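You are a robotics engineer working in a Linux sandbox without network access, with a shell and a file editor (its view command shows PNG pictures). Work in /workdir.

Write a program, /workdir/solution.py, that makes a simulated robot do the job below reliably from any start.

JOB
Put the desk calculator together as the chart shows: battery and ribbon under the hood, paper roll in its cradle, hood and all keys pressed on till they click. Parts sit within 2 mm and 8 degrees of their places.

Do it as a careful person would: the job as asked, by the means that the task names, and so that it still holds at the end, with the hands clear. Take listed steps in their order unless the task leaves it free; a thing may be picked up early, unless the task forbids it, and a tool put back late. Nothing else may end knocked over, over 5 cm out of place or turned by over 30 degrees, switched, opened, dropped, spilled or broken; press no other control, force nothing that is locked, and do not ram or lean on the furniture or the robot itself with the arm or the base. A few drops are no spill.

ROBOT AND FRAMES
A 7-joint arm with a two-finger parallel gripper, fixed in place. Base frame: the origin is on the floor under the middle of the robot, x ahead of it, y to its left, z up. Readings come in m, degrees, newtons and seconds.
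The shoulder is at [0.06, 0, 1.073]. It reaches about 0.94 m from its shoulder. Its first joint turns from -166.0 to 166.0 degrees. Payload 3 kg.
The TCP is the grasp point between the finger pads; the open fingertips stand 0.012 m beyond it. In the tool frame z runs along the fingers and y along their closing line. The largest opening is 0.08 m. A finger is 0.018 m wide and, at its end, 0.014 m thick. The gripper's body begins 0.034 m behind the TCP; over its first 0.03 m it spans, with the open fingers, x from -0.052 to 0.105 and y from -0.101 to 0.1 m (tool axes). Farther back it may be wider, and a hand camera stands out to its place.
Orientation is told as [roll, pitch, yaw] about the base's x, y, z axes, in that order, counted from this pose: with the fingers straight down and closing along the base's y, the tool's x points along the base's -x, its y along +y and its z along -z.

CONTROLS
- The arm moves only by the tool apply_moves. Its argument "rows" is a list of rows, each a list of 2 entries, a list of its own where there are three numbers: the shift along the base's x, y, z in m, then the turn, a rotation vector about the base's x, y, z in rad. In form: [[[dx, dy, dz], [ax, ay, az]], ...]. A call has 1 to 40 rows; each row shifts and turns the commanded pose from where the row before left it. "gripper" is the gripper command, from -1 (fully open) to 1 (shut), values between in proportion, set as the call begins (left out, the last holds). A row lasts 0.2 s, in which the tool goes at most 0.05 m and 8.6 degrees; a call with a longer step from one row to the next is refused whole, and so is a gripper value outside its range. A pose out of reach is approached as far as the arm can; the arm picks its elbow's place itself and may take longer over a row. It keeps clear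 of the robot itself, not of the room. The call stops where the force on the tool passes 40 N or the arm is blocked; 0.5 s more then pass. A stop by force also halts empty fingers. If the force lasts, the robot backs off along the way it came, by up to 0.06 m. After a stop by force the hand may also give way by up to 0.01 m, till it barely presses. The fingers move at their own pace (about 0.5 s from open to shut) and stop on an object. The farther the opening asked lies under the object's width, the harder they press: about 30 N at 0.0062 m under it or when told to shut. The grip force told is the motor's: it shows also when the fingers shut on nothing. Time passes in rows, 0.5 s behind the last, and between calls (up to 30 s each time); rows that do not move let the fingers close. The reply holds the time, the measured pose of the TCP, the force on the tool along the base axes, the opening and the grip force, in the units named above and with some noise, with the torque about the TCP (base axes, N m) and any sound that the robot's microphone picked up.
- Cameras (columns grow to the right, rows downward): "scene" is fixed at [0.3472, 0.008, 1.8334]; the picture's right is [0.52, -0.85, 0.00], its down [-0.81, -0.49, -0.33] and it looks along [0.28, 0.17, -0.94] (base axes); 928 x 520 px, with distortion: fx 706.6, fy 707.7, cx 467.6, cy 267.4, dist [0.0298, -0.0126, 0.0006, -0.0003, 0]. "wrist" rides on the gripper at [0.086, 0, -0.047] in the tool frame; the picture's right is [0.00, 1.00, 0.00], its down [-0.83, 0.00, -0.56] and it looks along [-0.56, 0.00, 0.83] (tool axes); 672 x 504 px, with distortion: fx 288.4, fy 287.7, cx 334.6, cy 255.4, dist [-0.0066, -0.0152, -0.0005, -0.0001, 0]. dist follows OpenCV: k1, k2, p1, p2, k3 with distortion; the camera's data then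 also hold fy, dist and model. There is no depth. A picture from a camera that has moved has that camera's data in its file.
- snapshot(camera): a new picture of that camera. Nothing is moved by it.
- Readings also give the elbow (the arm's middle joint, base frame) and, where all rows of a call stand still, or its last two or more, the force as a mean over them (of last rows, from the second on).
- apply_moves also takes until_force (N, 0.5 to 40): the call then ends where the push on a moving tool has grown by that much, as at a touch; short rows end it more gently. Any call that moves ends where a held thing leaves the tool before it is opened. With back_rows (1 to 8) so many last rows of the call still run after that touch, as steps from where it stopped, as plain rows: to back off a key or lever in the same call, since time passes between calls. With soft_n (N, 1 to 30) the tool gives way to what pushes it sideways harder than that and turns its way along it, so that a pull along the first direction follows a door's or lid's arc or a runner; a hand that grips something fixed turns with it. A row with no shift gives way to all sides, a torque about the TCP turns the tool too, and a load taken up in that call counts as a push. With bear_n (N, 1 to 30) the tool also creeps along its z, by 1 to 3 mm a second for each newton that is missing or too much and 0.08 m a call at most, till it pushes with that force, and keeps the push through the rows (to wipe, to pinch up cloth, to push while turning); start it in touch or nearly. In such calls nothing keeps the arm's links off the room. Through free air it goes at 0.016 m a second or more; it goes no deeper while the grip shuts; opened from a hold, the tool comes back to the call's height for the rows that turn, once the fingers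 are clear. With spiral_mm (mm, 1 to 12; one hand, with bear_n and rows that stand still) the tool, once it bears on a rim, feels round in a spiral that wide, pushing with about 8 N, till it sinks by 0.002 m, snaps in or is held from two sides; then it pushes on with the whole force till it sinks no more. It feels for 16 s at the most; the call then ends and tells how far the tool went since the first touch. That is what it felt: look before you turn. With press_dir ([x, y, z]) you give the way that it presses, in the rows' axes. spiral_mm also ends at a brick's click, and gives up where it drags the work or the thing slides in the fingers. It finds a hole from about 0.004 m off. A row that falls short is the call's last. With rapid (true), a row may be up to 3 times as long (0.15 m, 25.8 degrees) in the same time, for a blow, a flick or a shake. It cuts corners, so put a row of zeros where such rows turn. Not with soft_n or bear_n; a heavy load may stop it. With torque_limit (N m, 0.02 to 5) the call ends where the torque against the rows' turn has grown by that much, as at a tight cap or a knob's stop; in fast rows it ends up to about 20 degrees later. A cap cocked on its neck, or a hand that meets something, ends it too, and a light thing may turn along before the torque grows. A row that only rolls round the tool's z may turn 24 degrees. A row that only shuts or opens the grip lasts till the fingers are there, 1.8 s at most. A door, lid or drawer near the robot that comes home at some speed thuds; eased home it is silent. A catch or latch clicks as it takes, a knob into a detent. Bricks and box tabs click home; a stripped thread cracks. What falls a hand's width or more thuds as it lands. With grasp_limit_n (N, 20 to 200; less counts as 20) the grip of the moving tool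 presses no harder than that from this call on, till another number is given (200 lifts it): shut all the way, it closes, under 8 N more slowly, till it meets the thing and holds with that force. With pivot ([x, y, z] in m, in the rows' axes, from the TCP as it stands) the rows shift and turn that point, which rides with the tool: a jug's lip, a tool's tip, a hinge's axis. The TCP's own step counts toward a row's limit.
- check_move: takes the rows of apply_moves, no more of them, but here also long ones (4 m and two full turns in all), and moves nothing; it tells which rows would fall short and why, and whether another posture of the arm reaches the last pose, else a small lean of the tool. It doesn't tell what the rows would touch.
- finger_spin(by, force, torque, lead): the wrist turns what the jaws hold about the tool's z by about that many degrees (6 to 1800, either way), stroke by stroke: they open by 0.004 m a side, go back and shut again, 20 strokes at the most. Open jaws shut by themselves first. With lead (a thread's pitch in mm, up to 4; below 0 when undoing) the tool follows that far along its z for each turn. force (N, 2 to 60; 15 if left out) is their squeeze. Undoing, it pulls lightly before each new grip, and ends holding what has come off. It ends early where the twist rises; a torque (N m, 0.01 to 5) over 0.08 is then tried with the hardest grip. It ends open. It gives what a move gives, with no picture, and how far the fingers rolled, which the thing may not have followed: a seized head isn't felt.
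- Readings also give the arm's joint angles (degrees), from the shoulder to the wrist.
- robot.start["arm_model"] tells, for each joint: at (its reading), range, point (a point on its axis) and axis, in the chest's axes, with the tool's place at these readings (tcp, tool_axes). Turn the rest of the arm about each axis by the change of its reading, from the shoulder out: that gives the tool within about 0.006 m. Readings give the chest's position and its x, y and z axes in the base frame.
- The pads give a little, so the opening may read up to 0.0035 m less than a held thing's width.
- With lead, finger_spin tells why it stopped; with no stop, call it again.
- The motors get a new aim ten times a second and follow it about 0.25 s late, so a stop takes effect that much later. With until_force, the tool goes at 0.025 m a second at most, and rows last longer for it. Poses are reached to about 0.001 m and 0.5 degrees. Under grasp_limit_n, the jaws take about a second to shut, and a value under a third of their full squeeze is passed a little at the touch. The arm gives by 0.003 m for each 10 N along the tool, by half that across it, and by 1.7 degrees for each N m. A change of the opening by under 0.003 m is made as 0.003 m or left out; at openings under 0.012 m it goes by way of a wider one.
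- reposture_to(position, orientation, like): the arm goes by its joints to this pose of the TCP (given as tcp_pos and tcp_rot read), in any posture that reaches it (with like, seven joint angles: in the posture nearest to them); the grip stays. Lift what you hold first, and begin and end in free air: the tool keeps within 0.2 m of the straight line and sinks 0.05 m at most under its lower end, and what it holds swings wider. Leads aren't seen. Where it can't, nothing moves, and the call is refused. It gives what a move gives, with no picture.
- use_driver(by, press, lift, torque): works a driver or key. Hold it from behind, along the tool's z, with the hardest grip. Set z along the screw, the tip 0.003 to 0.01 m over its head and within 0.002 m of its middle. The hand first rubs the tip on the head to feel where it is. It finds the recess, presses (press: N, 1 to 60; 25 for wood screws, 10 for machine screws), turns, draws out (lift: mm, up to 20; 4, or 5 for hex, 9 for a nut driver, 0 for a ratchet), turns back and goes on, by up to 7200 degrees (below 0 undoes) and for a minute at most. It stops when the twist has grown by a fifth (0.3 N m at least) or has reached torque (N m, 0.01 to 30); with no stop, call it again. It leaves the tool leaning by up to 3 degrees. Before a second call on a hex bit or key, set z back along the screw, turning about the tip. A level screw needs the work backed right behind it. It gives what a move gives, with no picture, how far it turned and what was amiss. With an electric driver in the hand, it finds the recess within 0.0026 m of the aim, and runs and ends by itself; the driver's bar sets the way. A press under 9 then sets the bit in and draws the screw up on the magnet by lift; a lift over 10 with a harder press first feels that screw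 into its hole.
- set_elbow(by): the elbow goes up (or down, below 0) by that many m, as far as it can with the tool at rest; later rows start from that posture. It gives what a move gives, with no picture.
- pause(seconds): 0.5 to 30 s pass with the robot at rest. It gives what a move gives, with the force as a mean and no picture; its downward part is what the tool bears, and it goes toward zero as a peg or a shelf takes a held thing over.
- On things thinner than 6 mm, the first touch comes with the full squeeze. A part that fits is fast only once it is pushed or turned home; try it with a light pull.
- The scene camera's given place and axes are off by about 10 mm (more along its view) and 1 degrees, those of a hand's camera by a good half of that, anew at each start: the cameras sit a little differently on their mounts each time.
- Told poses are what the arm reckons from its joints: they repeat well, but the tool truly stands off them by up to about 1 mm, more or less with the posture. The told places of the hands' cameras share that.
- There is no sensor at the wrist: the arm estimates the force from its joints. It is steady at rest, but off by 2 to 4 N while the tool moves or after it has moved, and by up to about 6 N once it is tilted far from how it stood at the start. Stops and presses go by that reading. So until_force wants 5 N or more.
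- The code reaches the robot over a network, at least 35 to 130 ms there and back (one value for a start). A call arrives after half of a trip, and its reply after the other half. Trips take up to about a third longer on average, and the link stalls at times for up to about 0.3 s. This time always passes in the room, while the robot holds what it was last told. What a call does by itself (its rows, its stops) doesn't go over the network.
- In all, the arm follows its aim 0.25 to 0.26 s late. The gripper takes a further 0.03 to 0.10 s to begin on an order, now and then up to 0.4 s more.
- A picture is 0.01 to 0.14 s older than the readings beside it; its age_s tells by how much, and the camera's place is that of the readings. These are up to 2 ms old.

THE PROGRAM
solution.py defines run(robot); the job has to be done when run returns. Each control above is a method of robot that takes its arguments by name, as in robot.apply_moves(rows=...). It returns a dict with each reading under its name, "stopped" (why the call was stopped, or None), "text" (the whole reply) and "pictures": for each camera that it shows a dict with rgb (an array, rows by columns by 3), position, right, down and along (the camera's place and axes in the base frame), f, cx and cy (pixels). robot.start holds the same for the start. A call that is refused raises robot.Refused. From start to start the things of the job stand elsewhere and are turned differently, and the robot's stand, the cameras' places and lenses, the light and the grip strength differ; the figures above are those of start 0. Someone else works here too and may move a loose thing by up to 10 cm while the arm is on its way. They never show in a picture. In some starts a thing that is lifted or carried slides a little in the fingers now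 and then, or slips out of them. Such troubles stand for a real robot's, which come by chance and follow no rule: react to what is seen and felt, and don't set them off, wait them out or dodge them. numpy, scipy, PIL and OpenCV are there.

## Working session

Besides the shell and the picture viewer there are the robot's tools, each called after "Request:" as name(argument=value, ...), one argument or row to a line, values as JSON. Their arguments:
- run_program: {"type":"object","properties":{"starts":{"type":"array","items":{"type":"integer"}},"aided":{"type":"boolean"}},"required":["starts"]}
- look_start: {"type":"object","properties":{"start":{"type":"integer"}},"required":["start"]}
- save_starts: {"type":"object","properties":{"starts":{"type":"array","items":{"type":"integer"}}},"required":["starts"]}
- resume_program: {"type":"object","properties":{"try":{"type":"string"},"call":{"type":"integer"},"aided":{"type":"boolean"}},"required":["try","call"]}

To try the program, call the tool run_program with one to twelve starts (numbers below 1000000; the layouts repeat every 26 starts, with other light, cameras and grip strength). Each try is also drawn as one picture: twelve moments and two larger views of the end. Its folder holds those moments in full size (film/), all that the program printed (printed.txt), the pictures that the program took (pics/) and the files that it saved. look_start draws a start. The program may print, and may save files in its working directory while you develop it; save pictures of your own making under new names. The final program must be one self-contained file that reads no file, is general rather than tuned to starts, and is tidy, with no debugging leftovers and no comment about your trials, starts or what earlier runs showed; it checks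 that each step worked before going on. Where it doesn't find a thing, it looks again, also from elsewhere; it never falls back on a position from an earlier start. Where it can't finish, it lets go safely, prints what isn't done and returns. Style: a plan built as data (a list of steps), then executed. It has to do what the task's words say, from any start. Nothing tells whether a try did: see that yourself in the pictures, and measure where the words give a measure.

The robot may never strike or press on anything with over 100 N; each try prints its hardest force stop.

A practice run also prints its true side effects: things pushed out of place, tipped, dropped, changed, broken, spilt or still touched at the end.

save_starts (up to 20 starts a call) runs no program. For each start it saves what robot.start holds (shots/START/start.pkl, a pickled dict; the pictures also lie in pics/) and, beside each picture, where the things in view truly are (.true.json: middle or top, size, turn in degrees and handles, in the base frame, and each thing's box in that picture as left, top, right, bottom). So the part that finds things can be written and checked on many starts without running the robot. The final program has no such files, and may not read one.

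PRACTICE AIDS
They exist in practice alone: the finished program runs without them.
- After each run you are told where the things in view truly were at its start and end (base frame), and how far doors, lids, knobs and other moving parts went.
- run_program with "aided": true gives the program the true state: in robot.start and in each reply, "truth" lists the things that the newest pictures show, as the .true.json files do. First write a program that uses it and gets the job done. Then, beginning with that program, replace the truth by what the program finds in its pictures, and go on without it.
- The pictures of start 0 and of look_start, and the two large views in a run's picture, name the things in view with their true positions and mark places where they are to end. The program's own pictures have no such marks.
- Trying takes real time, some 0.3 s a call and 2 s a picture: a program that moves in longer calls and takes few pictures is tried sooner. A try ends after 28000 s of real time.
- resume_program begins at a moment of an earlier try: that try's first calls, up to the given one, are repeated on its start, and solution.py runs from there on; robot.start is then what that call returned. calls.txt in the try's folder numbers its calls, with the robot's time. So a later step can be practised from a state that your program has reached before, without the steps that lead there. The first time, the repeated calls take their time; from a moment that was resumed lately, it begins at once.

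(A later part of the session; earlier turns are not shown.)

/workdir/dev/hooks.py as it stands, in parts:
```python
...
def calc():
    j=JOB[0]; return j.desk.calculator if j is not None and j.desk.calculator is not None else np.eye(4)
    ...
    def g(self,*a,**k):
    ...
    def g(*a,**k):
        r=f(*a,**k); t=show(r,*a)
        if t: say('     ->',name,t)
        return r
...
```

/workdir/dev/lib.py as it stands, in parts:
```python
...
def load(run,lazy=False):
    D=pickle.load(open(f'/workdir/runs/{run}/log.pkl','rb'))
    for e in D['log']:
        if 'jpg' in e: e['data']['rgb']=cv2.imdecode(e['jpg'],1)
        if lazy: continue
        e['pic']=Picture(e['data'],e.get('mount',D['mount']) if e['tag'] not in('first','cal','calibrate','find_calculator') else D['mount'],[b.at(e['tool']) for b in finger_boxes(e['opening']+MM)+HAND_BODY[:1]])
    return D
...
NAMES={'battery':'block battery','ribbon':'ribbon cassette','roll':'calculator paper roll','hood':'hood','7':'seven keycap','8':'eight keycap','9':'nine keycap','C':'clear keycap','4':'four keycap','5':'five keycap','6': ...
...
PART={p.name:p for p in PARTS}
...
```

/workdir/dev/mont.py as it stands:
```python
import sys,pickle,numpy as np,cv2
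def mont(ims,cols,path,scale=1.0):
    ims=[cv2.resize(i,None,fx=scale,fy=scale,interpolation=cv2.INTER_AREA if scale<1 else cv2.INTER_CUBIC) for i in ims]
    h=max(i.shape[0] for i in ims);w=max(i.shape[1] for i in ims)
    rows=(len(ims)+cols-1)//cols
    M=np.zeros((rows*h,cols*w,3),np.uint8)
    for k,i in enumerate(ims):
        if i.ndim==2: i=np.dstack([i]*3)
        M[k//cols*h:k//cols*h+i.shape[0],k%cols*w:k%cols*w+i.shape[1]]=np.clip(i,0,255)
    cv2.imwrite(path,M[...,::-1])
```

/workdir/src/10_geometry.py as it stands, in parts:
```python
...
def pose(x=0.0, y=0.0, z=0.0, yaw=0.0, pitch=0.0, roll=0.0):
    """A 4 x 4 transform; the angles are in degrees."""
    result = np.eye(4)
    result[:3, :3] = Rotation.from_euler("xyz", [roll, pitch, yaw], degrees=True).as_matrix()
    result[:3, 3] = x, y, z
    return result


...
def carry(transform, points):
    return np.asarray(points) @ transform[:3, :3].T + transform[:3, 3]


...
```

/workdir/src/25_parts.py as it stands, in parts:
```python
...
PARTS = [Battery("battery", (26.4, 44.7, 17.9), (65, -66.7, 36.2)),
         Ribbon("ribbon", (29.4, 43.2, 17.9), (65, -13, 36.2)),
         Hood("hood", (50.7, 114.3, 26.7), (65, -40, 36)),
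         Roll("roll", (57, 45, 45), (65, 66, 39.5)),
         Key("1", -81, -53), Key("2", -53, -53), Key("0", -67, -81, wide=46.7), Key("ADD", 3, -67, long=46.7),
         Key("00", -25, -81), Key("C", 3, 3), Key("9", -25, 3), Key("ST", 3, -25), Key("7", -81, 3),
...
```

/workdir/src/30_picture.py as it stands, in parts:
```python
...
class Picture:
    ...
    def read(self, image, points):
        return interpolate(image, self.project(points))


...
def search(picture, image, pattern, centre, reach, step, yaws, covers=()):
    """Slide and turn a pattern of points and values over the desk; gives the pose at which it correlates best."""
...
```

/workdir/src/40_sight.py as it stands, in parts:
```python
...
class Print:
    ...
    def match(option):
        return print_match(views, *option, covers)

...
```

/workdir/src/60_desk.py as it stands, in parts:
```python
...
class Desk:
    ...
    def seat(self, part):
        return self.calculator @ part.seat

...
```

```bash
cd /workdir; cat > dev/x2.py <<'E'
# end offsets in the frame given by the seated keys' true places
exec(open('dev/lib.py').read())
for run in sys.argv[1:]:
  for d in sorted(glob.glob(f'runs/{run}*')):
    try: L=pickle.load(open(d+'/log.pkl','rb'))['log']
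    except Exception: continue
    T={}
    for e in L[-2:]:
        if e['truth'] and 'review' in e['tag']: T.update({t['name']:t for t in e['truth']})
    if not T: continue
    get=lambda n:next((t for k,t in T.items() if k.startswith(NAMES[n])),None)
    ks=[(p,get(p.name)) for p in PARTS if isinstance(p,Key) and get(p.name)]
    c0=T['desk calculator']
    def F(p): return pose(p[0],p[1],0.78,p[2])
    r=least_squares(lambda q:np.concatenate([(carry(F(q),p.seat[:3,3])[:2]-t['centre'][:2])*1e3 for p,t in ks]+[[(q[2]-c0['yaw'])/1.0]]),[*c0['centre'][:2],c0['yaw']],loss='soft_l1'); C=F(r.x)
    s=d[5:]+' calc(%.1f %.1f)'%tuple(carry(inv(C),c0['centre'])[:2]*1e3)
    for n,ref in(('battery',(65,-65,45.2)),('ribbon',(65,-13,45.2)),('roll',(65,66,62))):
        t=get(n)
        if t: s+=' | %s (%4.1f %4.1f %4.1f) y%3.0f t%d'%(n[:3],*(carry(inv(C),t['centre'])*1e3-ref),(t['yaw']-r.x[2]+90)%180-90,t['tilt'] if n!='roll' else 0)
    ys=[round((t['yaw']-r.x[2]+180)%360-180) for p,t in ks]
    print(s,'| keys',sorted(ys,key=abs)[::-1][:4],'zmax',max(t['centre'][2] for p,t in ks),len(ks))
E
python3 dev/x2.py 016 017 019 022 026
```

```text
016_start10 calc(-0.6 0.1) | bat ( 0.0 -0.9 -0.2) y  1 t0 | rib (-0.5  0.2 -0.2) y -0 t0 | rol ( 1.1  0.4 -0.0) y -0 t0 | keys [2, 2, -2, 2] zmax 0.828 12
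016_start14 calc(-1.3 0.1) | bat ( 0.2  0.0 -0.2) y -0 t1 | rib ( 0.2  0.4 -0.2) y -0 t0 | rol ( 0.9 -0.1 -0.0) y -0 t0 | keys [-3, 2, 2, -2] zmax 0.828 12
016_start2 calc(-0.7 -0.3) | bat (-0.1 -0.3 -0.2) y  0 t0 | rib (-0.0  0.2 -0.2) y  0 t0 | rol ( 0.0 -0.1 -0.0) y  0 t0 | keys [3, -1, -1, 0] zmax 0.828 12
016_start3 calc(-0.8 0.5) | bat ( 0.8  0.6 -0.2) y  0 t0 | rib (-0.0  0.2 -0.2) y  0 t0 | rol (-0.2  0.4 -0.0) y  0 t0 | keys [-26, 4, -3, -2] zmax 0.828 12
016_start4 calc(-1.1 0.2) | bat (-0.6 -1.1 -0.2) y -0 t0 | rib ( 0.7  0.1 -0.2) y -0 t0 | rol (-0.6  0.4 -0.0) y -0 t0 | keys [2, 1, 0, 0] zmax 0.828 12
016_start5 calc(-1.4 -0.0) | bat (-0.6  0.7 -0.2) y  0 t0 | rib (-0.6 -0.4 -0.2) y  0 t0 | rol ( 0.8 -0.2 -0.0) y  0 t0 | keys [-3, -2, -1, 1] zmax 0.828 12
016_start7 calc(-1.3 -0.0) | bat ( 0.9  0.6 -0.2) y -0 t0 | rib (-1.2  0.2 -0.2) y -0 t0 | rol (-1.2  0.4 -0.0) y -0 t0 | keys [5, 3, 2, 1] zmax 0.828 12
022_start26 calc(-1.5 0.1) | bat (-0.1  0.1 -0.2) y -0 t0 | rib (-0.1  0.4 -0.2) y -0 t0 | rol ( 0.7 -0.1 -0.0) y -0 t0 | keys [-4, 2, -1, 0] zmax 0.828 12
022_start28 calc(-1.6 0.1) | bat (-0.6  0.5 -0.2) y  1 t0 | rib ( 0.6  0.9 -0.2) y -0 t0 | rol ( 0.2  0.6 -0.0) y -0 t0 | keys [2, 2, -2, 1] zmax 0.828 12
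022_start32 calc(-0.8 -0.5) | bat ( 1.0  1.2  0.8) y -0 t2 | rib (-0.8  0.8 -0.2) y -0 t0 | rol ( 0.4  0.3 -0.0) y -0 t0 | keys [2, -1, 1, 1] zmax 0.828 12
026_start29 calc(-0.9 0.7) | bat (-0.2 -0.1 -0.2) y -0 t0 | rib (-0.2  0.2 -0.2) y -0 t0 | rol (-0.1  0.4 -0.0) y -0 t0 | keys [0, 0, 0, 0] zmax 0.828 12
026_start31 calc(-0.7 0.2) | bat (-0.6  0.2 -0.2) y  0 t0 | rib ( 0.8  0.5 -0.2) y  0 t0 | rol ( 0.1  0.0 -0.0) y  0 t0 | keys [-4, -3, -1, -1] zmax 0.828 12
026_start34 calc(-0.7 -0.4) | bat (-0.3 -1.5 -0.2) y -0 t0 | rib (-0.4 -0.5 -0.2) y -1 t0 | rol (-0.3 -0.3 -0.0) y -0 t0 | keys [-3, 2, -2, -1] zmax 0.828 12
026_start35 calc(-0.8 -0.3) | bat (-0.5 -0.0 -0.2) y  0 t0 | rib (-0.3  1.0 -0.2) y  0 t0 | rol (-0.4 -0.2 -0.0) y  0 t0 | keys [3, -2, -1, 1] zmax 0.828 12
026_start36 calc(-1.0 0.3) | bat ( 0.5  1.8  0.8) y  1 t2 | rib ( 0.5  0.7 -0.2) y  0 t0 | rol (-0.3  0.2 -0.0) y  0 t0 | keys [6, 4, 1, 0] zmax 0.828 12
026_start37 calc(-1.0 0.0) | bat (-0.0  0.0 -0.2) y  0 t0 | rib ( 1.0  0.0 -0.2) y  0 t0 | rol ( 1.0  0.0 -0.0) y  0 t0 | keys [3, 1, -1, 0] zmax 0.828 12
026_start38 calc(-1.0 0.3) | bat (-0.2 -0.4 -0.2) y  0 t0 | rib ( 1.2 -0.0 -0.2) y  0 t0 | rol (-0.3  0.2 -0.0) y  0 t0 | keys [4, 3, 1, 0] zmax 0.828 12
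026_start39 calc(-1.0 0.6) | bat (-0.3 -0.3 -0.2) y -0 t0 | rib (-0.3  0.1 -0.2) y -0 t0 | rol (-0.2  0.3 -0.0) y -0 t0 | keys [3, 2, -1, 1] zmax 0.828 12
026_start53 calc(-0.7 0.3) | bat ( 0.1 -0.1 -0.2) y  0 t0 | rib ( 0.2 -1.0 -0.2) y  0 t0 | rol (-0.2  0.1 -0.0) y  0 t0 | keys [-2, -2, 2, 0] zmax 0.828 12
```

```bash
cd /workdir; for r in 022_start32 026_start36 026_start34; do echo $r; awk '/insert:battery/{c=1} /install:ribbon/{c=0} c' runs/$r/dev.txt | cut -c1-170; done; grep -n "TROUBLE\|False" runs/016_start3/dev.txt | head; cat runs/016_start3/printed.txt | head
```

```text
022_start32
  insert:battery real 113
   #56 t93 n18   [64.79 -67.13 80.73 | -0.2 0.0 89.9] e(-0.2 -0.1 0.1) w25.7 F(1 -0 -0) q(52 -5 3)  
   #57 look 24
     -> fit_part ('[1.04 0.87 0.03 | 0.2 -0.3 -0.1]', 0.97, 0.77)
     -> fit_calculator ('[0.05 0.13 0.90 | 0.0 0.0 0.1]', 0.91, 81)
   #58 t94 n1   [64.32 -66.36 69.58 | -0.1 0.0 89.9] e(0.3 0.7 -0.1) w25.7 F(1 0 0) q(52 -4 2)  
   #59 t96 n9  uf [64.25 -66.44 59.38 | -0.1 -0.2 89.9] e(0.2 0.6 1.7) w25.7 F(2 -0 3) q(52 -4 2)  
   #60 t97 n1 op33  [64.39 -66.58 57.38 | -0.1 -0.1 89.9] e(0.3 0.5 -0.2) w32.8 F(1 -0 1) q(52 -4 2)  
  press:battery real 126
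   #61 t98 n2   [64.18 -66.50 72.38 | -0.1 -0.2 89.9] e(-0.8 0.2 0.3) w32.8 F(1 0 0) q(52 -4 2)  
   #62 t99 n1 op0  [65.03 -65.93 72.38 | -0.1 -0.2 89.9] e(0.1 0.7 0.2) w0.0 F(1 1 0) q(52 -4 2)  
   #63 t101 n6  uf [64.81 -66.43 66.78 | -0.1 -0.1 89.9] e(-0.2 0.3 2.7) w0.0 F(1 -1 1) q(52 -4 2)  TOUCH  6: the force on the tool changed by
   #64 t103 n5   [64.81 -66.29 66.68 | -0.1 -0.3 89.9] e(-0.2 0.4 2.9) w0.0 F(-0 -3 8) q(52 -4 2)  
  inspect:battery real 133
   #65 t104 n4   [64.81 -66.12 117.98 | -0.1 -0.2 89.9] e(-0.2 0.5 -0.8) w0.0 F(0 -0 -0) q(51 -4 3)  
   #66 look 25
     -> fit_calculator ('[-0.08 -0.26 -0.18 | -0.0 0.0 -0.1]', 0.95, 148)
     -> fit_part ('[0.88 1.71 0.36 | 0.9 -0.6 -0.2]', 0.74, 0.96)
     -> sits_right ('battery', True)
026_start36
  insert:battery real 277
   #64 t142 n24   [64.71 -66.51 80.80 | -0.2 -0.1 89.8] e(-0.3 0.2 0.3) w25.6 F(-0 1 0) q(71 -29 -16)  
   #65 look 28
     -> fit_part ('[0.23 0.82 0.69 | -0.7 0.2 0.3]', 0.97, 0.89)
     -> fit_calculator ('[-0.36 0.23 0.99 | -0.0 -0.0 0.2]', 0.96, 87)
   #66 t143 n1   [65.23 -66.75 69.99 | -0.2 -0.1 89.8] e(0.5 -0.0 0.5) w25.6 F(-2 -1 0) q(71 -28 -17)  
   #67 t146 n10  uf [64.66 -67.02 58.89 | -0.2 -0.2 90.3] e(-0.1 -0.3 1.4) w25.6 F(-2 -0 5) q(70 -27 -18)  
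   #68 t147 n1 op33  [65.01 -66.81 57.89 | -0.2 -0.2 90.3] e(0.2 -0.1 0.3) w32.6 F(-1 -0 3) q(70 -27 -18)  
  press:battery real 292
   #69 t148 n2   [64.67 -66.61 72.09 | -0.2 -0.2 90.3] e(-0.3 0.1 -0.0) w32.6 F(-1 0 -1) q(70 -28 -17)  
   #70 t149 n1 op0  [64.88 -66.54 71.99 | 0.2 -0.0 90.3] e(-0.1 0.1 -0.1) w0.0 F(-0 -1 -1) q(70 -28 -18)  
   #71 t151 n6  uf [64.67 -66.18 67.09 | 0.2 -0.0 90.3] e(-0.3 0.5 3.0) w0.0 F(-0 -1 1) q(70 -27 -18)  TOUCH  5: the force on the tool changed by
   #72 t152 n5   [64.60 -66.25 66.89 | 0.1 -0.1 90.3] e(-0.4 0.4 2.8) w0.0 F(-3 -3 8) q(70 -27 -18)  
  inspect:battery real 298
   #73 t154 n4   [64.82 -66.62 118.59 | 0.2 -0.0 90.3] e(-0.2 0.1 -0.5) w0.0 F(-0 -1 1) q(72 -30 -14)  
   #74 look 29
     -> fit_calculator ('[0.28 -0.02 -0.01 | -0.0 0.0 -0.1]', 0.99, 147)
     -> fit_part ('[0.54 2.30 -0.05 | 1.3 -0.2 0.5]', 0.76, 0.95)
     -> sits_right ('battery', False)
   #75 t156 n7 op80  [-13.73 39.42 170.27 | 0.0 -0.1 93.5] e(-0.4 -0.5 0.2) w80.0 F(-1 -2 -1) q(72 -26 -9)  
   #76 look 30
   #77 t162 n23 op80  [-6.75 -60.02 169.91 | -0.1 0.2 -116.5] e(-0.0 -0.1 -0.1) w80.0 F(0 0 -1) q(54 -5 -151)  
   #78 look 31
     -> fit_calculator ('[-0.24 0.23 -0.37 | 0.0 -0.0 -0.0]', 0.98, 155)
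     -> fit_part ('[0.88 0.97 -0.36 | 1.4 0.4 0.4]', 0.76, 0.97)
     -> sits_right ('battery', True)
026_start34
  insert:battery real 166
   #54 t91 n27   [64.87 -67.09 80.19 | 0.2 0.0 -89.9] e(-0.1 -0.3 -0.0) w25.9 F(1 -1 -0) q(6 35 -167)  
   #55 look 24
     -> fit_part ('[0.55 -0.36 0.87 | -0.2 0.1 -0.2]', 0.9, 0.82)
     -> fit_calculator ('[0.44 0.16 0.66 | -0.1 0.1 -0.1]', 0.96, 109)
   #56 t92 n1   [64.27 -66.85 69.13 | 0.3 -0.1 -89.8] e(-0.1 -0.0 -0.1) w25.9 F(1 -1 -2) q(6 34 -166)  
   #57 t95 n9  uf [64.71 -66.97 57.74 | 0.2 -0.1 -89.9] e(0.3 -0.2 0.5) w25.9 F(0 -0 1) q(7 33 -165)  
   #58 t96 n1 op33  [64.71 -66.97 57.74 | 0.2 -0.1 -89.9] e(0.3 -0.1 0.5) w32.8 F(1 -0 0) q(7 33 -165)  
  press:battery real 183
   #59 t97 n2   [64.48 -67.21 72.13 | 0.2 -0.0 -89.9] e(-0.5 -0.4 0.0) w32.8 F(-0 1 -1) q(6 35 -166)  
   #60 t98 n1 op0  [64.69 -66.71 72.14 | 0.2 -0.1 -89.9] e(-0.2 0.1 0.0) w0.0 F(0 0 -1) q(6 35 -166)  
   #61 t100 n6  uf [64.77 -66.63 65.84 | 0.2 -0.0 -89.9] e(-0.2 0.1 1.7) w0.0 F(0 -0 -1) q(6 34 -166)  TOUCH  6: the force on the tool changed by
   #62 t102 n5   [64.70 -66.56 65.64 | 0.2 -0.0 -89.9] e(-0.2 0.2 2.8) w0.0 F(-2 -2 7) q(6 34 -166)  
  inspect:battery real 191
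   #63 t103 n4   [64.47 -66.79 117.34 | 0.2 -0.1 -89.9] e(-0.4 0.1 -0.5) w0.0 F(1 0 -1) q(2 39 -170)  
   #64 look 25
     -> fit_calculator ('[-0.30 -0.14 -0.33 | 0.0 0.0 0.1]', 0.99, 142)
     -> fit_part ('[-0.11 -0.53 0.04 | 0.1 -0.4 0.3]', 0.85, 0.96)
     -> sits_right ('battery', True)
228:     -> plan_grip ('[-0.84 -3.14 20.53 | 0.0 20.0 -105.0]', False, 35)
622:     TROUBLE approach:3 the arm fell short of a pose
623:     TROUBLE pick:3 the arm fell short of a pose
624:     TROUBLE install:3 the arm fell short of a pose
627:     TROUBLE recover the arm fell short of a pose
633:     TROUBLE approach:3 the arm fell short of a pose
634:     TROUBLE pick:3 the arm fell short of a pose
635:     TROUBLE install:3 the arm fell short of a pose
638:     TROUBLE recover the arm fell short of a pose
644:     TROUBLE approach:3 the arm fell short of a pose
fit the 3: the arm fell short of a pose
get clear: the arm fell short of a pose
fit the 3: the arm fell short of a pose
get clear: the arm fell short of a pose
fit the 3: the arm fell short of a pose
get clear: the arm fell short of a pose
fit the 3: the arm fell short of a pose
get clear: the arm fell short of a pose
review []
fit the 3: the arm fell short of a pose
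```

```bash
cd /workdir; cat > dev/s3.py <<'E'
import re,glob,sys,numpy as np
import matplotlib; matplotlib.use('Agg')
E
python3 dev/s3.py; cat > dev/s3.py <<'E'
exec(open('dev/lib.py').read())
import re
num=lambda s:list(map(float,re.findall(r'-?\d+\.?\d*',s)))
R=[]
for f in sorted(glob.glob('runs/0*_start*/dev.txt')):
    run=f.split('/')[1]
    if int(run[:3])<16: continue
    L=open(f).read().split('\n')
    for i,l in enumerate(L):
        m=re.match(r'\s+insert:(\S+) real',l)
        if not m or '-> pick' not in L[i-1]: continue
        p=PART[m.group(1)]; g=num(L[i-1].split('pick')[1])
        j=i+1; seg=[]
        while j<len(L) and not re.match(r'\s+(inspect|recover|install|press)',L[j]): seg.append(L[j]); j+=1
        if any('TROUBLE' in s or 'relocate' in s for s in seg) or abs(g[4])>1 or np.hypot(g[0],g[1])>1.5: continue
        h=num([s for s in seg if 'fit_part' in s][0].split('fit_part')[1]); c=num([s for s in seg if 'fit_calculator' in s][-1].split('fit_calculator')[1])
        tp=lambda s:num(re.search(r'\[(.*?)\]',s).group(1))
        uf=[s for s in seg if ' uf ' in s][0]; sp=[s for s in seg if 'spiral' in s]; last=[s for s in seg if ' op' in s][-1]
        yaw=g[5]; ax=carry(pose(yaw=yaw),[-1,0,0])[:2]; ay=carry(pose(yaw=yaw),[0,1,0])[:2]
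        if abs((tp(uf)[5]-yaw+180)%360-180)>10: continue
        off=lambda s:np.array(tp(s)[:2])-g[:2]-p.seat[:2,3]*1e3
        R.append(dict(run=run,name=p.name,key=isinstance(p,Key),share=h[6],hx=h[:2]@ax,hy=h[:2]@ay,hz=h[2],cx=c[:2]@ax,cy=c[:2]@ay,cz=c[2],x0=off(uf)@ax,y0=off(uf)@ay,x1=off(last)@ax,y1=off(last)@ay,spiral=bool(sp),yaw=yaw,g=g))
pickle.dump(R,open('/tmp/R.pkl','wb'))
K=[r for r in R if r['key'] and r['share']>0.6]
A=lambda k,S:np.array([r[k] for r in S])
S=[r for r in K if r['spiral']]; N=[r for r in K if not r['spiral']]
print(len(K),len(S))
for nm,Q in(('spiral',S),('none',N)):
    print(nm,' '.join('%s %.2f±%.2f'%(k,A(k,Q).mean(),A(k,Q).std()) for k in('hx','hz','hy','cx','cz','cy','x0','x1','y0','y1')))
for tgt,ks in(('x1',('hx','hz','cx','cz')),('y1',('hy','cy'))):
    X=np.c_[np.ones(len(S)),*[A(k,S) for k in ks]]; w,res,*_=np.linalg.lstsq(X,A(tgt,S),rcond=None); print(tgt,dict(zip(('1',)+ks,w.round(2))),'resid %.2f'%np.sqrt(res[0]/len(S)),'of %.2f'%A(tgt,S).std())
for nm,Q in(('spiral',S),('none',N)):
    e=A('x0',Q)+A('hx',Q)-1.3*A('hz',Q); print(nm,'pred x err',np.percentile(e,[5,25,50,75,95]).round(2),'y',np.percentile(A('y0',Q)+A('hy',Q),[5,25,50,75,95]).round(2))
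E
python3 dev/s3.py
```

```text
322 103
spiral hx 0.68±0.87 hz 0.32±0.58 hy -0.06±0.47 cx -0.00±0.36 cz 0.02±0.25 cy 0.02±0.25 x0 -0.01±0.51 x1 0.07±1.12 y0 0.13±0.52 y1 -0.06±0.75
none hx 0.80±0.59 hz 0.49±0.47 hy -0.06±0.51 cx 0.02±0.24 cz 0.10±0.23 cy 0.03±0.23 x0 -0.06±0.33 x1 -0.02±0.29 y0 0.07±0.56 y1 0.08±0.55
x1 {'1': np.float64(0.43), 'hx': np.float64(-0.87), 'hz': np.float64(0.78), 'cx': np.float64(-0.3), 'cz': np.float64(-0.22)} resid 0.81 of 1.12
y1 {'1': np.float64(-0.12), 'hy': np.float64(-0.91), 'cy': np.float64(-0.03)} resid 0.62 of 0.75
spiral pred x err [-1.   -0.15  0.24  0.66  1.65] y [-0.46 -0.14  0.07  0.26  0.59]
none pred x err [-0.88 -0.28  0.12  0.56  1.05] y [-0.43 -0.18  0.01  0.2   0.43]Traceback (most recent call last):
  File "/workdir/dev/s3.py", line 2, in <module>
    import matplotlib; matplotlib.use('Agg')
    ^^^^^^^^^^^^^^^^^
ModuleNotFoundError: No module named 'matplotlib'
```

```bash
cd /workdir; python3 dev/x2.py 016 017 019 022 026 > /tmp/x2.txt; cat > dev/s4.py <<'E'
exec(open('dev/lib.py').read())
import re
R=pickle.load(open('/tmp/R.pkl','rb'))
T={}
for l in open('/tmp/x2.txt'):
    for n,k in(('battery','bat'),('ribbon','rib'),('roll','rol')):
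        m=re.search(k+r' \(\s*(\S+)\s+(\S+)\s+(\S+)\)',l); T[l.split()[0],n]=np.array(list(map(float,m.groups())))
for n in('battery','ribbon','roll'):
  print(n)
  for r in R:
    if (r['run'],r['name']) in T and r['name']==n:
        ax=carry(pose(yaw=r['yaw']),[-1,0,0])[:2]; ay=carry(pose(yaw=r['yaw']),[0,1,0])[:2]; t=T[r['run'],n]
        print('  %s yaw%4.0f sh%.2f hx %5.2f hz %5.2f cx %5.2f cz %5.2f x1 %5.2f | pred %5.2f true %5.2f | y pred %5.2f true %5.2f %s'%(r['run'],r['yaw'],r['share'],r['hx'],r['hz'],r['cx'],r['cz'],r['x1'],r['x1']+r['hx']-r['hz'],t[:2]@ax,r['y1']+r['hy'],t[:2]@ay,'S'*r['spiral']))
K=[r for r in R if r['key'] and r['share']>0.6]
e=np.array([r['x0']+r['hx']-0.9*r['hz'] for r in K]); s=np.array([r['spiral'] for r in K])
for a,b in((-9,-.8),(-.8,-.4),(-.4,0),(0,.4),(.4,.8),(.8,1.2),(1.2,9)): m=(e>=a)&(e<b); print(a,b,m.sum(),'%.2f'%s[m].mean())
E
python3 dev/s4.py
```

```text
battery
  016_start10 yaw  90 sh1.00 hx  1.28 hz  0.01 cx  0.13 cz  0.26 x1 -0.27 | pred  1.00 true  0.90 | y pred  0.34 true -0.00 
  016_start14 yaw  90 sh0.86 hx -0.71 hz  0.73 cx  0.10 cz  0.15 x1 -0.70 | pred -2.14 true -0.00 | y pred -0.17 true -0.20 
  016_start2 yaw  90 sh1.00 hx -0.01 hz  0.07 cx  0.31 cz  0.40 x1  0.19 | pred  0.11 true  0.30 | y pred -0.52 true  0.10 
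  016_start3 yaw -90 sh0.93 hx  0.22 hz  0.51 cx -0.02 cz  0.12 x1  0.01 | pred -0.28 true  0.60 | y pred  0.33 true  0.80 
  016_start4 yaw -90 sh0.86 hx -1.34 hz -0.31 cx -0.39 cz  0.10 x1  0.09 | pred -0.94 true -1.10 | y pred -0.21 true -0.60 
  016_start5 yaw  90 sh1.00 hx  0.20 hz  0.25 cx  0.23 cz  0.30 x1  0.02 | pred -0.03 true -0.70 | y pred  0.28 true  0.60 
  016_start7 yaw  90 sh0.96 hx -0.76 hz  0.27 cx  0.38 cz  0.63 x1  1.08 | pred  0.05 true -0.60 | y pred -0.75 true -0.90 S
  022_start26 yaw  90 sh0.97 hx  0.38 hz  0.13 cx  0.16 cz  0.90 x1 -0.56 | pred -0.31 true -0.10 | y pred  0.39 true  0.10 
  022_start28 yaw  90 sh0.76 hx -0.45 hz -0.36 cx  0.06 cz  1.48 x1  0.64 | pred  0.55 true -0.50 | y pred  0.36 true  0.60 
  022_start32 yaw  90 sh0.97 hx -0.87 hz  0.03 cx -0.13 cz  0.90 x1 -0.45 | pred -1.35 true -1.20 | y pred -0.43 true -1.00 
  026_start29 yaw -90 sh0.83 hx -0.58 hz -0.12 cx  0.52 cz  1.16 x1  0.52 | pred  0.06 true -0.10 | y pred  0.21 true -0.20 
  026_start31 yaw  90 sh1.00 hx  0.38 hz -0.13 cx -0.07 cz  1.16 x1  0.58 | pred  1.09 true -0.20 | y pred  0.01 true  0.60 
  026_start34 yaw -90 sh0.90 hx -0.36 hz  0.87 cx  0.16 cz  0.66 x1 -0.15 | pred -1.38 true -1.50 | y pred  0.26 true -0.30 
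  026_start35 yaw  90 sh1.00 hx -0.01 hz  0.70 cx -0.25 cz  1.07 x1 -0.11 | pred -0.82 true  0.00 | y pred  0.15 true  0.50 
  026_start36 yaw  90 sh0.97 hx -0.82 hz  0.69 cx -0.23 cz  0.99 x1  0.08 | pred -1.43 true -1.80 | y pred -0.24 true -0.50 
  026_start37 yaw  90 sh0.97 hx -0.14 hz -0.02 cx  0.01 cz  0.05 x1  0.38 | pred  0.26 true  0.00 | y pred  0.31 true  0.00 
  026_start38 yaw  90 sh1.00 hx  0.49 hz  0.56 cx -0.01 cz  0.56 x1 -0.23 | pred -0.30 true  0.40 | y pred  0.01 true  0.20 
  026_start39 yaw  90 sh0.90 hx  0.11 hz  0.65 cx  0.59 cz  1.43 x1 -0.23 | pred -0.77 true  0.30 | y pred  0.13 true  0.30 
ribbon
  016_start10 yaw  90 sh0.45 hx -1.97 hz -1.20 cx  0.04 cz  0.11 x1  0.02 | pred -0.75 true -0.20 | y pred  0.12 true  0.50 
  016_start14 yaw  90 sh0.43 hx  0.44 hz  0.52 cx -0.05 cz -0.28 x1  0.48 | pred  0.40 true -0.40 | y pred -0.27 true -0.20 S
  016_start2 yaw -90 sh0.72 hx  0.72 hz  1.16 cx  0.01 cz -0.66 x1  0.04 | pred -0.40 true  0.20 | y pred  0.31 true  0.00 
  016_start4 yaw -90 sh0.41 hx  1.13 hz  1.30 cx  0.23 cz  0.10 x1  0.10 | pred -0.07 true  0.10 | y pred -0.34 true  0.70 
  016_start5 yaw  90 sh0.43 hx -1.09 hz -1.46 cx  0.25 cz -0.24 x1 -0.33 | pred  0.04 true  0.40 | y pred -0.13 true  0.60 
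  016_start7 yaw  90 sh0.57 hx  0.16 hz  0.50 cx -0.03 cz  0.17 x1 -0.05 | pred -0.39 true -0.20 | y pred  0.14 true  1.20 
  022_start26 yaw  90 sh0.76 hx  1.38 hz  0.82 cx -0.16 cz -0.13 x1 -0.18 | pred  0.38 true -0.40 | y pred -0.27 true  0.10 
  022_start28 yaw  90 sh0.53 hx  0.62 hz  0.22 cx -0.03 cz -0.15 x1  0.33 | pred  0.73 true -0.90 | y pred -0.16 true -0.60 
  022_start32 yaw -90 sh0.33 hx  2.04 hz  1.90 cx  0.22 cz -0.04 x1 -0.26 | pred -0.12 true  0.80 | y pred  0.53 true -0.80 
  026_start31 yaw  90 sh0.54 hx  0.57 hz  0.68 cx  0.09 cz  0.19 x1 -0.49 | pred -0.60 true -0.50 | y pred -0.82 true -0.80 
  026_start35 yaw  90 sh0.68 hx  0.64 hz  1.56 cx  0.11 cz -0.22 x1  0.02 | pred -0.90 true -1.00 | y pred -0.45 true  0.30 
  026_start36 yaw  90 sh0.55 hx  0.65 hz  0.30 cx  0.31 cz  0.43 x1  0.02 | pred  0.37 true -0.70 | y pred -0.68 true -0.50 
  026_start37 yaw  90 sh0.40 hx  0.38 hz  0.34 cx  0.07 cz -0.06 x1  0.01 | pred  0.05 true -0.00 | y pred -0.29 true -1.00 
  026_start38 yaw  90 sh0.48 hx  0.32 hz  0.14 cx -0.13 cz -0.01 x1  0.34 | pred  0.52 true -0.00 | y pred -0.88 true -1.20 
  026_start39 yaw  90 sh0.57 hx -0.34 hz -0.80 cx  0.12 cz -0.07 x1 -0.00 | pred  0.46 true -0.10 | y pred  0.20 true  0.30 
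roll
  016_start10 yaw  90 sh0.95 hx -0.35 hz  0.70 cx  0.00 cz  0.00 x1  1.17 | pred  0.12 true -0.40 | y pred -1.35 true -1.10 S
  016_start14 yaw  90 sh0.95 hx -0.37 hz  0.53 cx -0.12 cz  0.00 x1  1.59 | pred  0.69 true  0.10 | y pred -0.70 true -0.90 S
  016_start2 yaw  90 sh0.95 hx  0.02 hz  0.03 cx -0.01 cz  0.00 x1 -0.13 | pred -0.14 true  0.10 | y pred  0.38 true -0.00 
  016_start3 yaw  90 sh1.00 hx -0.70 hz  0.98 cx  0.05 cz  0.00 x1 -0.44 | pred -2.12 true -0.40 | y pred -0.17 true  0.20 
  016_start5 yaw  90 sh0.98 hx -0.74 hz  0.18 cx  0.12 cz  0.00 x1 -0.69 | pred -1.61 true  0.20 | y pred -0.09 true -0.80 S
  016_start7 yaw  90 sh0.97 hx -0.27 hz  0.73 cx  0.12 cz -0.00 x1  2.46 | pred  1.46 true -0.40 | y pred  1.03 true  1.20 S
  022_start26 yaw  90 sh0.95 hx  0.15 hz  0.23 cx  0.13 cz  0.00 x1 -0.03 | pred -0.11 true  0.10 | y pred -0.28 true -0.70 
  022_start28 yaw  90 sh0.95 hx  0.01 hz  0.28 cx -0.02 cz  0.00 x1 -0.10 | pred -0.37 true -0.60 | y pred -0.23 true -0.20 
  022_start32 yaw  90 sh1.00 hx -0.20 hz  0.17 cx  0.02 cz  0.00 x1 -0.05 | pred -0.42 true -0.30 | y pred -0.07 true -0.40 
  026_start29 yaw  90 sh1.00 hx -0.02 hz  0.56 cx  0.08 cz  0.00 x1 -0.09 | pred -0.67 true -0.40 | y pred  0.11 true  0.10 
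  026_start31 yaw  90 sh0.95 hx -0.03 hz -0.15 cx  0.13 cz  0.00 x1 -0.48 | pred -0.36 true -0.00 | y pred  0.05 true -0.10 
  026_start34 yaw  90 sh0.98 hx -0.57 hz  0.47 cx  0.16 cz  0.00 x1 -0.44 | pred -1.48 true  0.30 | y pred -0.03 true  0.30 
  026_start35 yaw  90 sh0.98 hx -0.10 hz  1.09 cx  0.22 cz  0.00 x1 -0.12 | pred -1.31 true  0.20 | y pred  0.26 true  0.40 
  026_start36 yaw  90 sh0.93 hx -0.78 hz -0.03 cx  0.17 cz  0.00 x1  0.30 | pred -0.45 true -0.20 | y pred  0.16 true  0.30 
  026_start37 yaw  90 sh0.95 hx -0.22 hz  0.89 cx  0.27 cz  0.00 x1 -0.12 | pred -1.23 true -0.00 | y pred  0.50 true -1.00 
  026_start38 yaw  90 sh1.00 hx -0.39 hz  0.53 cx -0.08 cz  0.00 x1 -0.06 | pred -0.98 true -0.20 | y pred  0.33 true  0.30 
  026_start39 yaw  90 sh0.98 hx -0.85 hz  0.43 cx -0.13 cz  0.00 x1  0.12 | pred -1.16 true -0.30 | y pred -0.03 true  0.20 
  026_start53 yaw  90 sh0.97 hx -0.04 hz  0.47 cx  0.07 cz  0.00 x1 -0.12 | pred -0.63 true -0.10 | y pred  0.31 true  0.20 
-9 -0.8 10 0.40
-0.8 -0.4 19 0.42
-0.4 0 66 0.29
0 0.4 87 0.29
0.4 0.8 73 0.30
0.8 1.2 46 0.24
1.2 9 21 0.67
```

```bash
cd /workdir; for k in ST 4; do awk "/insert:$k real/{c=1} /sits_right/{if(c)print; c=0} c" runs/026_start36/dev.txt | cut -c1-150; done; cat > dev/s5.py <<'E'
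import re,glob,numpy as np
num=lambda s:list(map(float,re.findall(r'-?\d+\.?\d*',s)))
R=[]
for f in sorted(glob.glob('runs/0*_start*/dev.txt')):
    run=f.split('/')[1]
    if int(run[:3])<16: continue
    L=open(f).read().split('\n')
    for i,l in enumerate(L):
        m=re.match(r'\s+insert:(\S+) real',l)
        if not m or m.group(1) in('battery','ribbon','hood','roll'): continue
        j=i+1; seg=[]
        while j<len(L) and not re.match(r'\s+(recover|install|review)',L[j]): seg.append(L[j]); j+=1
        fs=[s for s in seg if 'fit_part' in s]
        if len(fs)<2: continue
        t='\n'.join(seg); ins=t.split('press')[0]
        op=[s for s in ins.split('\n') if ' op' in s][-1]; tp=num(re.search(r'\[(.*?)\]',op).group(1))
        R.append((run,m.group(1),num(fs[1].split('fit_part')[1])[5],'spiral' in ins,tp[2],num(fs[0].split('fit_part')[1])[5],(tp[5]+45)%90-45))
R.sort(key=lambda r:-abs(r[2]))
for r in R[:22]: print(r)
for sp in(0,1):
    for hi in (0,1):
        y=np.array([r[2] for r in R if r[3]==sp and (r[4]>65)==hi]); print('spiral',sp,'high release',hi,len(y),'sd %.2f'%y.std(),np.percentile(abs(y),[50,90,99]).round(1))
E
python3 dev/s5.py
```

```text
  insert:ST real 804
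   #306 t554 n26   [3.05 -25.44 85.21 | -0.0 -0.2 89.8] e(0.1 -0.6 -0.7) w17.8 F(-1 -1 1) q(48 -0 3)  
   #307 look 79
     -> fit_part ('[-0.02 -0.77 0.67 | -2.4 -0.2 0.1]', 1.0, 0.92)
     -> fit_calculator ('[-0.23 0.21 0.73 | 0.0 -0.0 0.0]', 0.96, 76)
   #308 t554 n1   [3.14 -25.08 75.28 | -0.1 -0.1 89.8] e(0.1 -0.2 0.4) w17.8 F(-0 0 2) q(48 0 3)  
   #309 t557 n10  uf [3.21 -25.01 62.88 | -0.1 -0.2 89.8] e(0.2 -0.1 -0.0) w17.8 F(0 0 2) q(48 0 3)  
   #310 t558 n1 op25  [3.21 -25.01 62.78 | -0.1 -0.1 89.8] e(0.2 -0.1 -0.1) w24.8 F(0 1 2) q(48 0 3)  
  press:ST real 820
   #311 t559 n2   [3.07 -24.87 77.98 | -0.1 -0.1 89.8] e(0.1 0.1 -0.1) w24.8 F(1 1 -1) q(48 0 3)  
   #312 t560 n1 op0  [3.14 -24.94 77.98 | -0.1 -0.1 89.8] e(0.1 0.0 -0.1) w0.0 F(1 0 -1) q(48 0 3)  
   #313 t562 n8  uf [3.07 -24.59 68.28 | -0.1 -0.1 89.8] e(0.1 0.4 3.2) w0.0 F(-1 1 2) q(48 0 3)  TOUCH  7: the force on the tool changed by
   #314 t564 n5   [3.07 -24.59 68.08 | -0.1 -0.2 89.8] e(0.1 0.4 2.8) w0.0 F(-2 -1 8) q(48 0 3)  
   #315 t566 n5   [3.14 -24.66 66.98 | -0.1 -0.1 89.8] e(0.1 0.5 4.7) w0.0 F(-2 -2 12) q(48 0 3) snap 
  inspect:ST real 830
   #316 t567 n4   [3.06 -25.15 116.88 | -0.1 -0.2 89.8] e(-0.0 0.1 -0.4) w0.0 F(-0 -2 1) q(47 0 3)  
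   #317 look 80
     -> fit_calculator ('[0.37 -0.12 -0.49 | 0.0 -0.0 0.0]', 1.0, 88)
     -> fit_part ('[0.21 0.41 0.06 | 0.3 -0.6 5.2]', 0.86, 0.97)
     -> sits_right ('ST', True)
  insert:4 real 962
   #379 t680 n25   [-86.96 -24.97 85.85 | -0.1 9.8 179.9] e(0.4 0.0 -0.3) w17.8 F(-0 1 1) q(46 13 -61)  
   #380 look 93
     -> fit_part ('[1.23 0.69 0.54 | 0.0 -1.4 -0.2]', 0.93, 0.93)
     -> fit_calculator ('[-0.13 0.09 0.32 | -0.0 0.0 -0.0]', 1.0, 61)
   #381 t682 n1   [-87.60 -25.90 75.52 | -0.1 9.9 179.9] e(-0.2 -0.2 0.4) w17.8 F(0 -1 1) q(46 13 -60)  
   #382 t683 n6  uf [-87.67 -25.83 69.12 | -0.1 9.8 179.9] e(-0.3 -0.1 0.5) w17.8 F(0 -0 2) q(46 13 -60)  
   #383 t684 n1 op25  [-87.38 -25.83 68.92 | 0.4 10.1 -180.0] e(-0.0 -0.1 0.3) w24.8 F(-0 1 1) q(46 13 -60)  
  press:4 real 974
   #384 t686 n3   [-81.16 -25.13 78.72 | 0.1 -0.1 -179.9] e(-0.2 -0.1 0.6) w24.8 F(-0 -0 -2) q(38 18 -71)  
   #385 t687 n1 op0  [-80.60 -24.99 78.52 | 0.1 -0.1 -179.9] e(0.4 0.0 0.4) w0.0 F(-1 0 -1) q(38 18 -71)  
   #386 t689 n8  uf [-81.09 -24.92 68.62 | 0.1 -0.1 -179.9] e(-0.1 0.1 3.5) w0.0 F(0 0 1) q(38 18 -70)  TOUCH  7: the force on the tool changed by
   #387 t690 n5   [-81.02 -24.85 68.32 | 0.1 -0.1 -180.0] e(-0.0 0.2 2.7) w0.0 F(-1 -2 7) q(38 18 -70)  
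   #388 t692 n5   [-81.09 -24.77 68.12 | -0.0 -0.1 -180.0] e(-0.1 0.5 5.5) w0.0 F(-3 -4 13) q(38 18 -70)  
   #389 t694 n5   [-80.67 -24.92 67.12 | -0.2 -0.1 -179.9] e(0.3 0.9 7.5) w0.0 F(-3 -4 16) q(38 18 -70) snap 
  inspect:4 real 985
   #390 t695 n4   [-80.89 -25.99 114.02 | 0.1 -0.1 -180.0] e(0.1 -0.2 -0.6) w0.0 F(-2 -0 -1) q(36 20 -72)  
   #391 look 94
     -> fit_calculator ('[-0.15 0.01 -0.20 | -0.0 0.0 -0.0]', 1.0, 64)
     -> fit_part ('[-0.15 0.14 0.18 | 0.5 -0.5 3.7]', 1.0, 0.96)
     -> sits_right ('4', True)
('026_start36', 'ST', 5.2, False, 62.78, 0.1, -0.19999999999998863)
('022_start26', 'C', -4.7, False, 62.53, 0.2, -0.09999999999999432)
('026_start33', 'C', -4.5, False, 62.56, -0.1, 0.0)
('016_start6', '00', -4.3, False, 68.06, -0.1, -0.09999999999999432)
('016_start2', 'ST', 4.0, False, 68.41, 0.3, 0.0)
('026_start40', 'C', 4.0, True, 63.37, 0.2, 0.29999999999999716)
('016_start3', '2', 3.8, False, 68.44, 0.2, -0.10000000000000142)
('026_start36', '4', 3.7, False, 68.92, -0.2, 0.0)
('026_start38', '8', 3.6, False, 67.8, 0.0, 0.0)
('026_start38', '3', 3.4, False, 68.03, 0.2, -0.10000000000000142)
('016_start14', '5', -3.2, False, 68.2, -0.0, -0.19999999999998863)
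('017_start18', '1', -3.0, False, 63.39, 0.1, 0.19999999999998863)
('026_start30', 'ST', 3.0, False, 67.96, -0.1, -0.30000000000001137)
('016_start1', '4', 2.9, False, 68.14, 0.1, -0.10000000000000142)
('016_start11', '2', 2.9, False, 67.93, 0.1, 0.0)
('016_start7', 'ST', 2.8, False, 67.13, 0.1, -0.09999999999999432)
('018_start19', '2', 2.8, True, 66.5, -0.2, 1.1999999999999886)
('026_start31', '5', -2.8, False, 67.42, 0.2, -0.20000000000000284)
('026_start39', '8', 2.8, False, 62.84, 0.2, -0.20000000000000284)
('026_start39', '6', 2.8, False, 68.43, 0.3, 0.0)
('026_start31', '8', -2.7, False, 68.42, 0.2, 0.0)
('026_start34', '7', -2.7, False, 62.32, 0.2, -0.10000000000000142)
spiral 0 high release 0 147 sd 1.01 [0.3 1.4 4.6]
spiral 0 high release 1 139 sd 1.44 [0.6 2.6 3.9]
spiral 1 high release 0 87 sd 0.66 [0.3 0.8 2.4]
spiral 1 high release 1 34 sd 0.80 [0.4 1.2 2.5]
```

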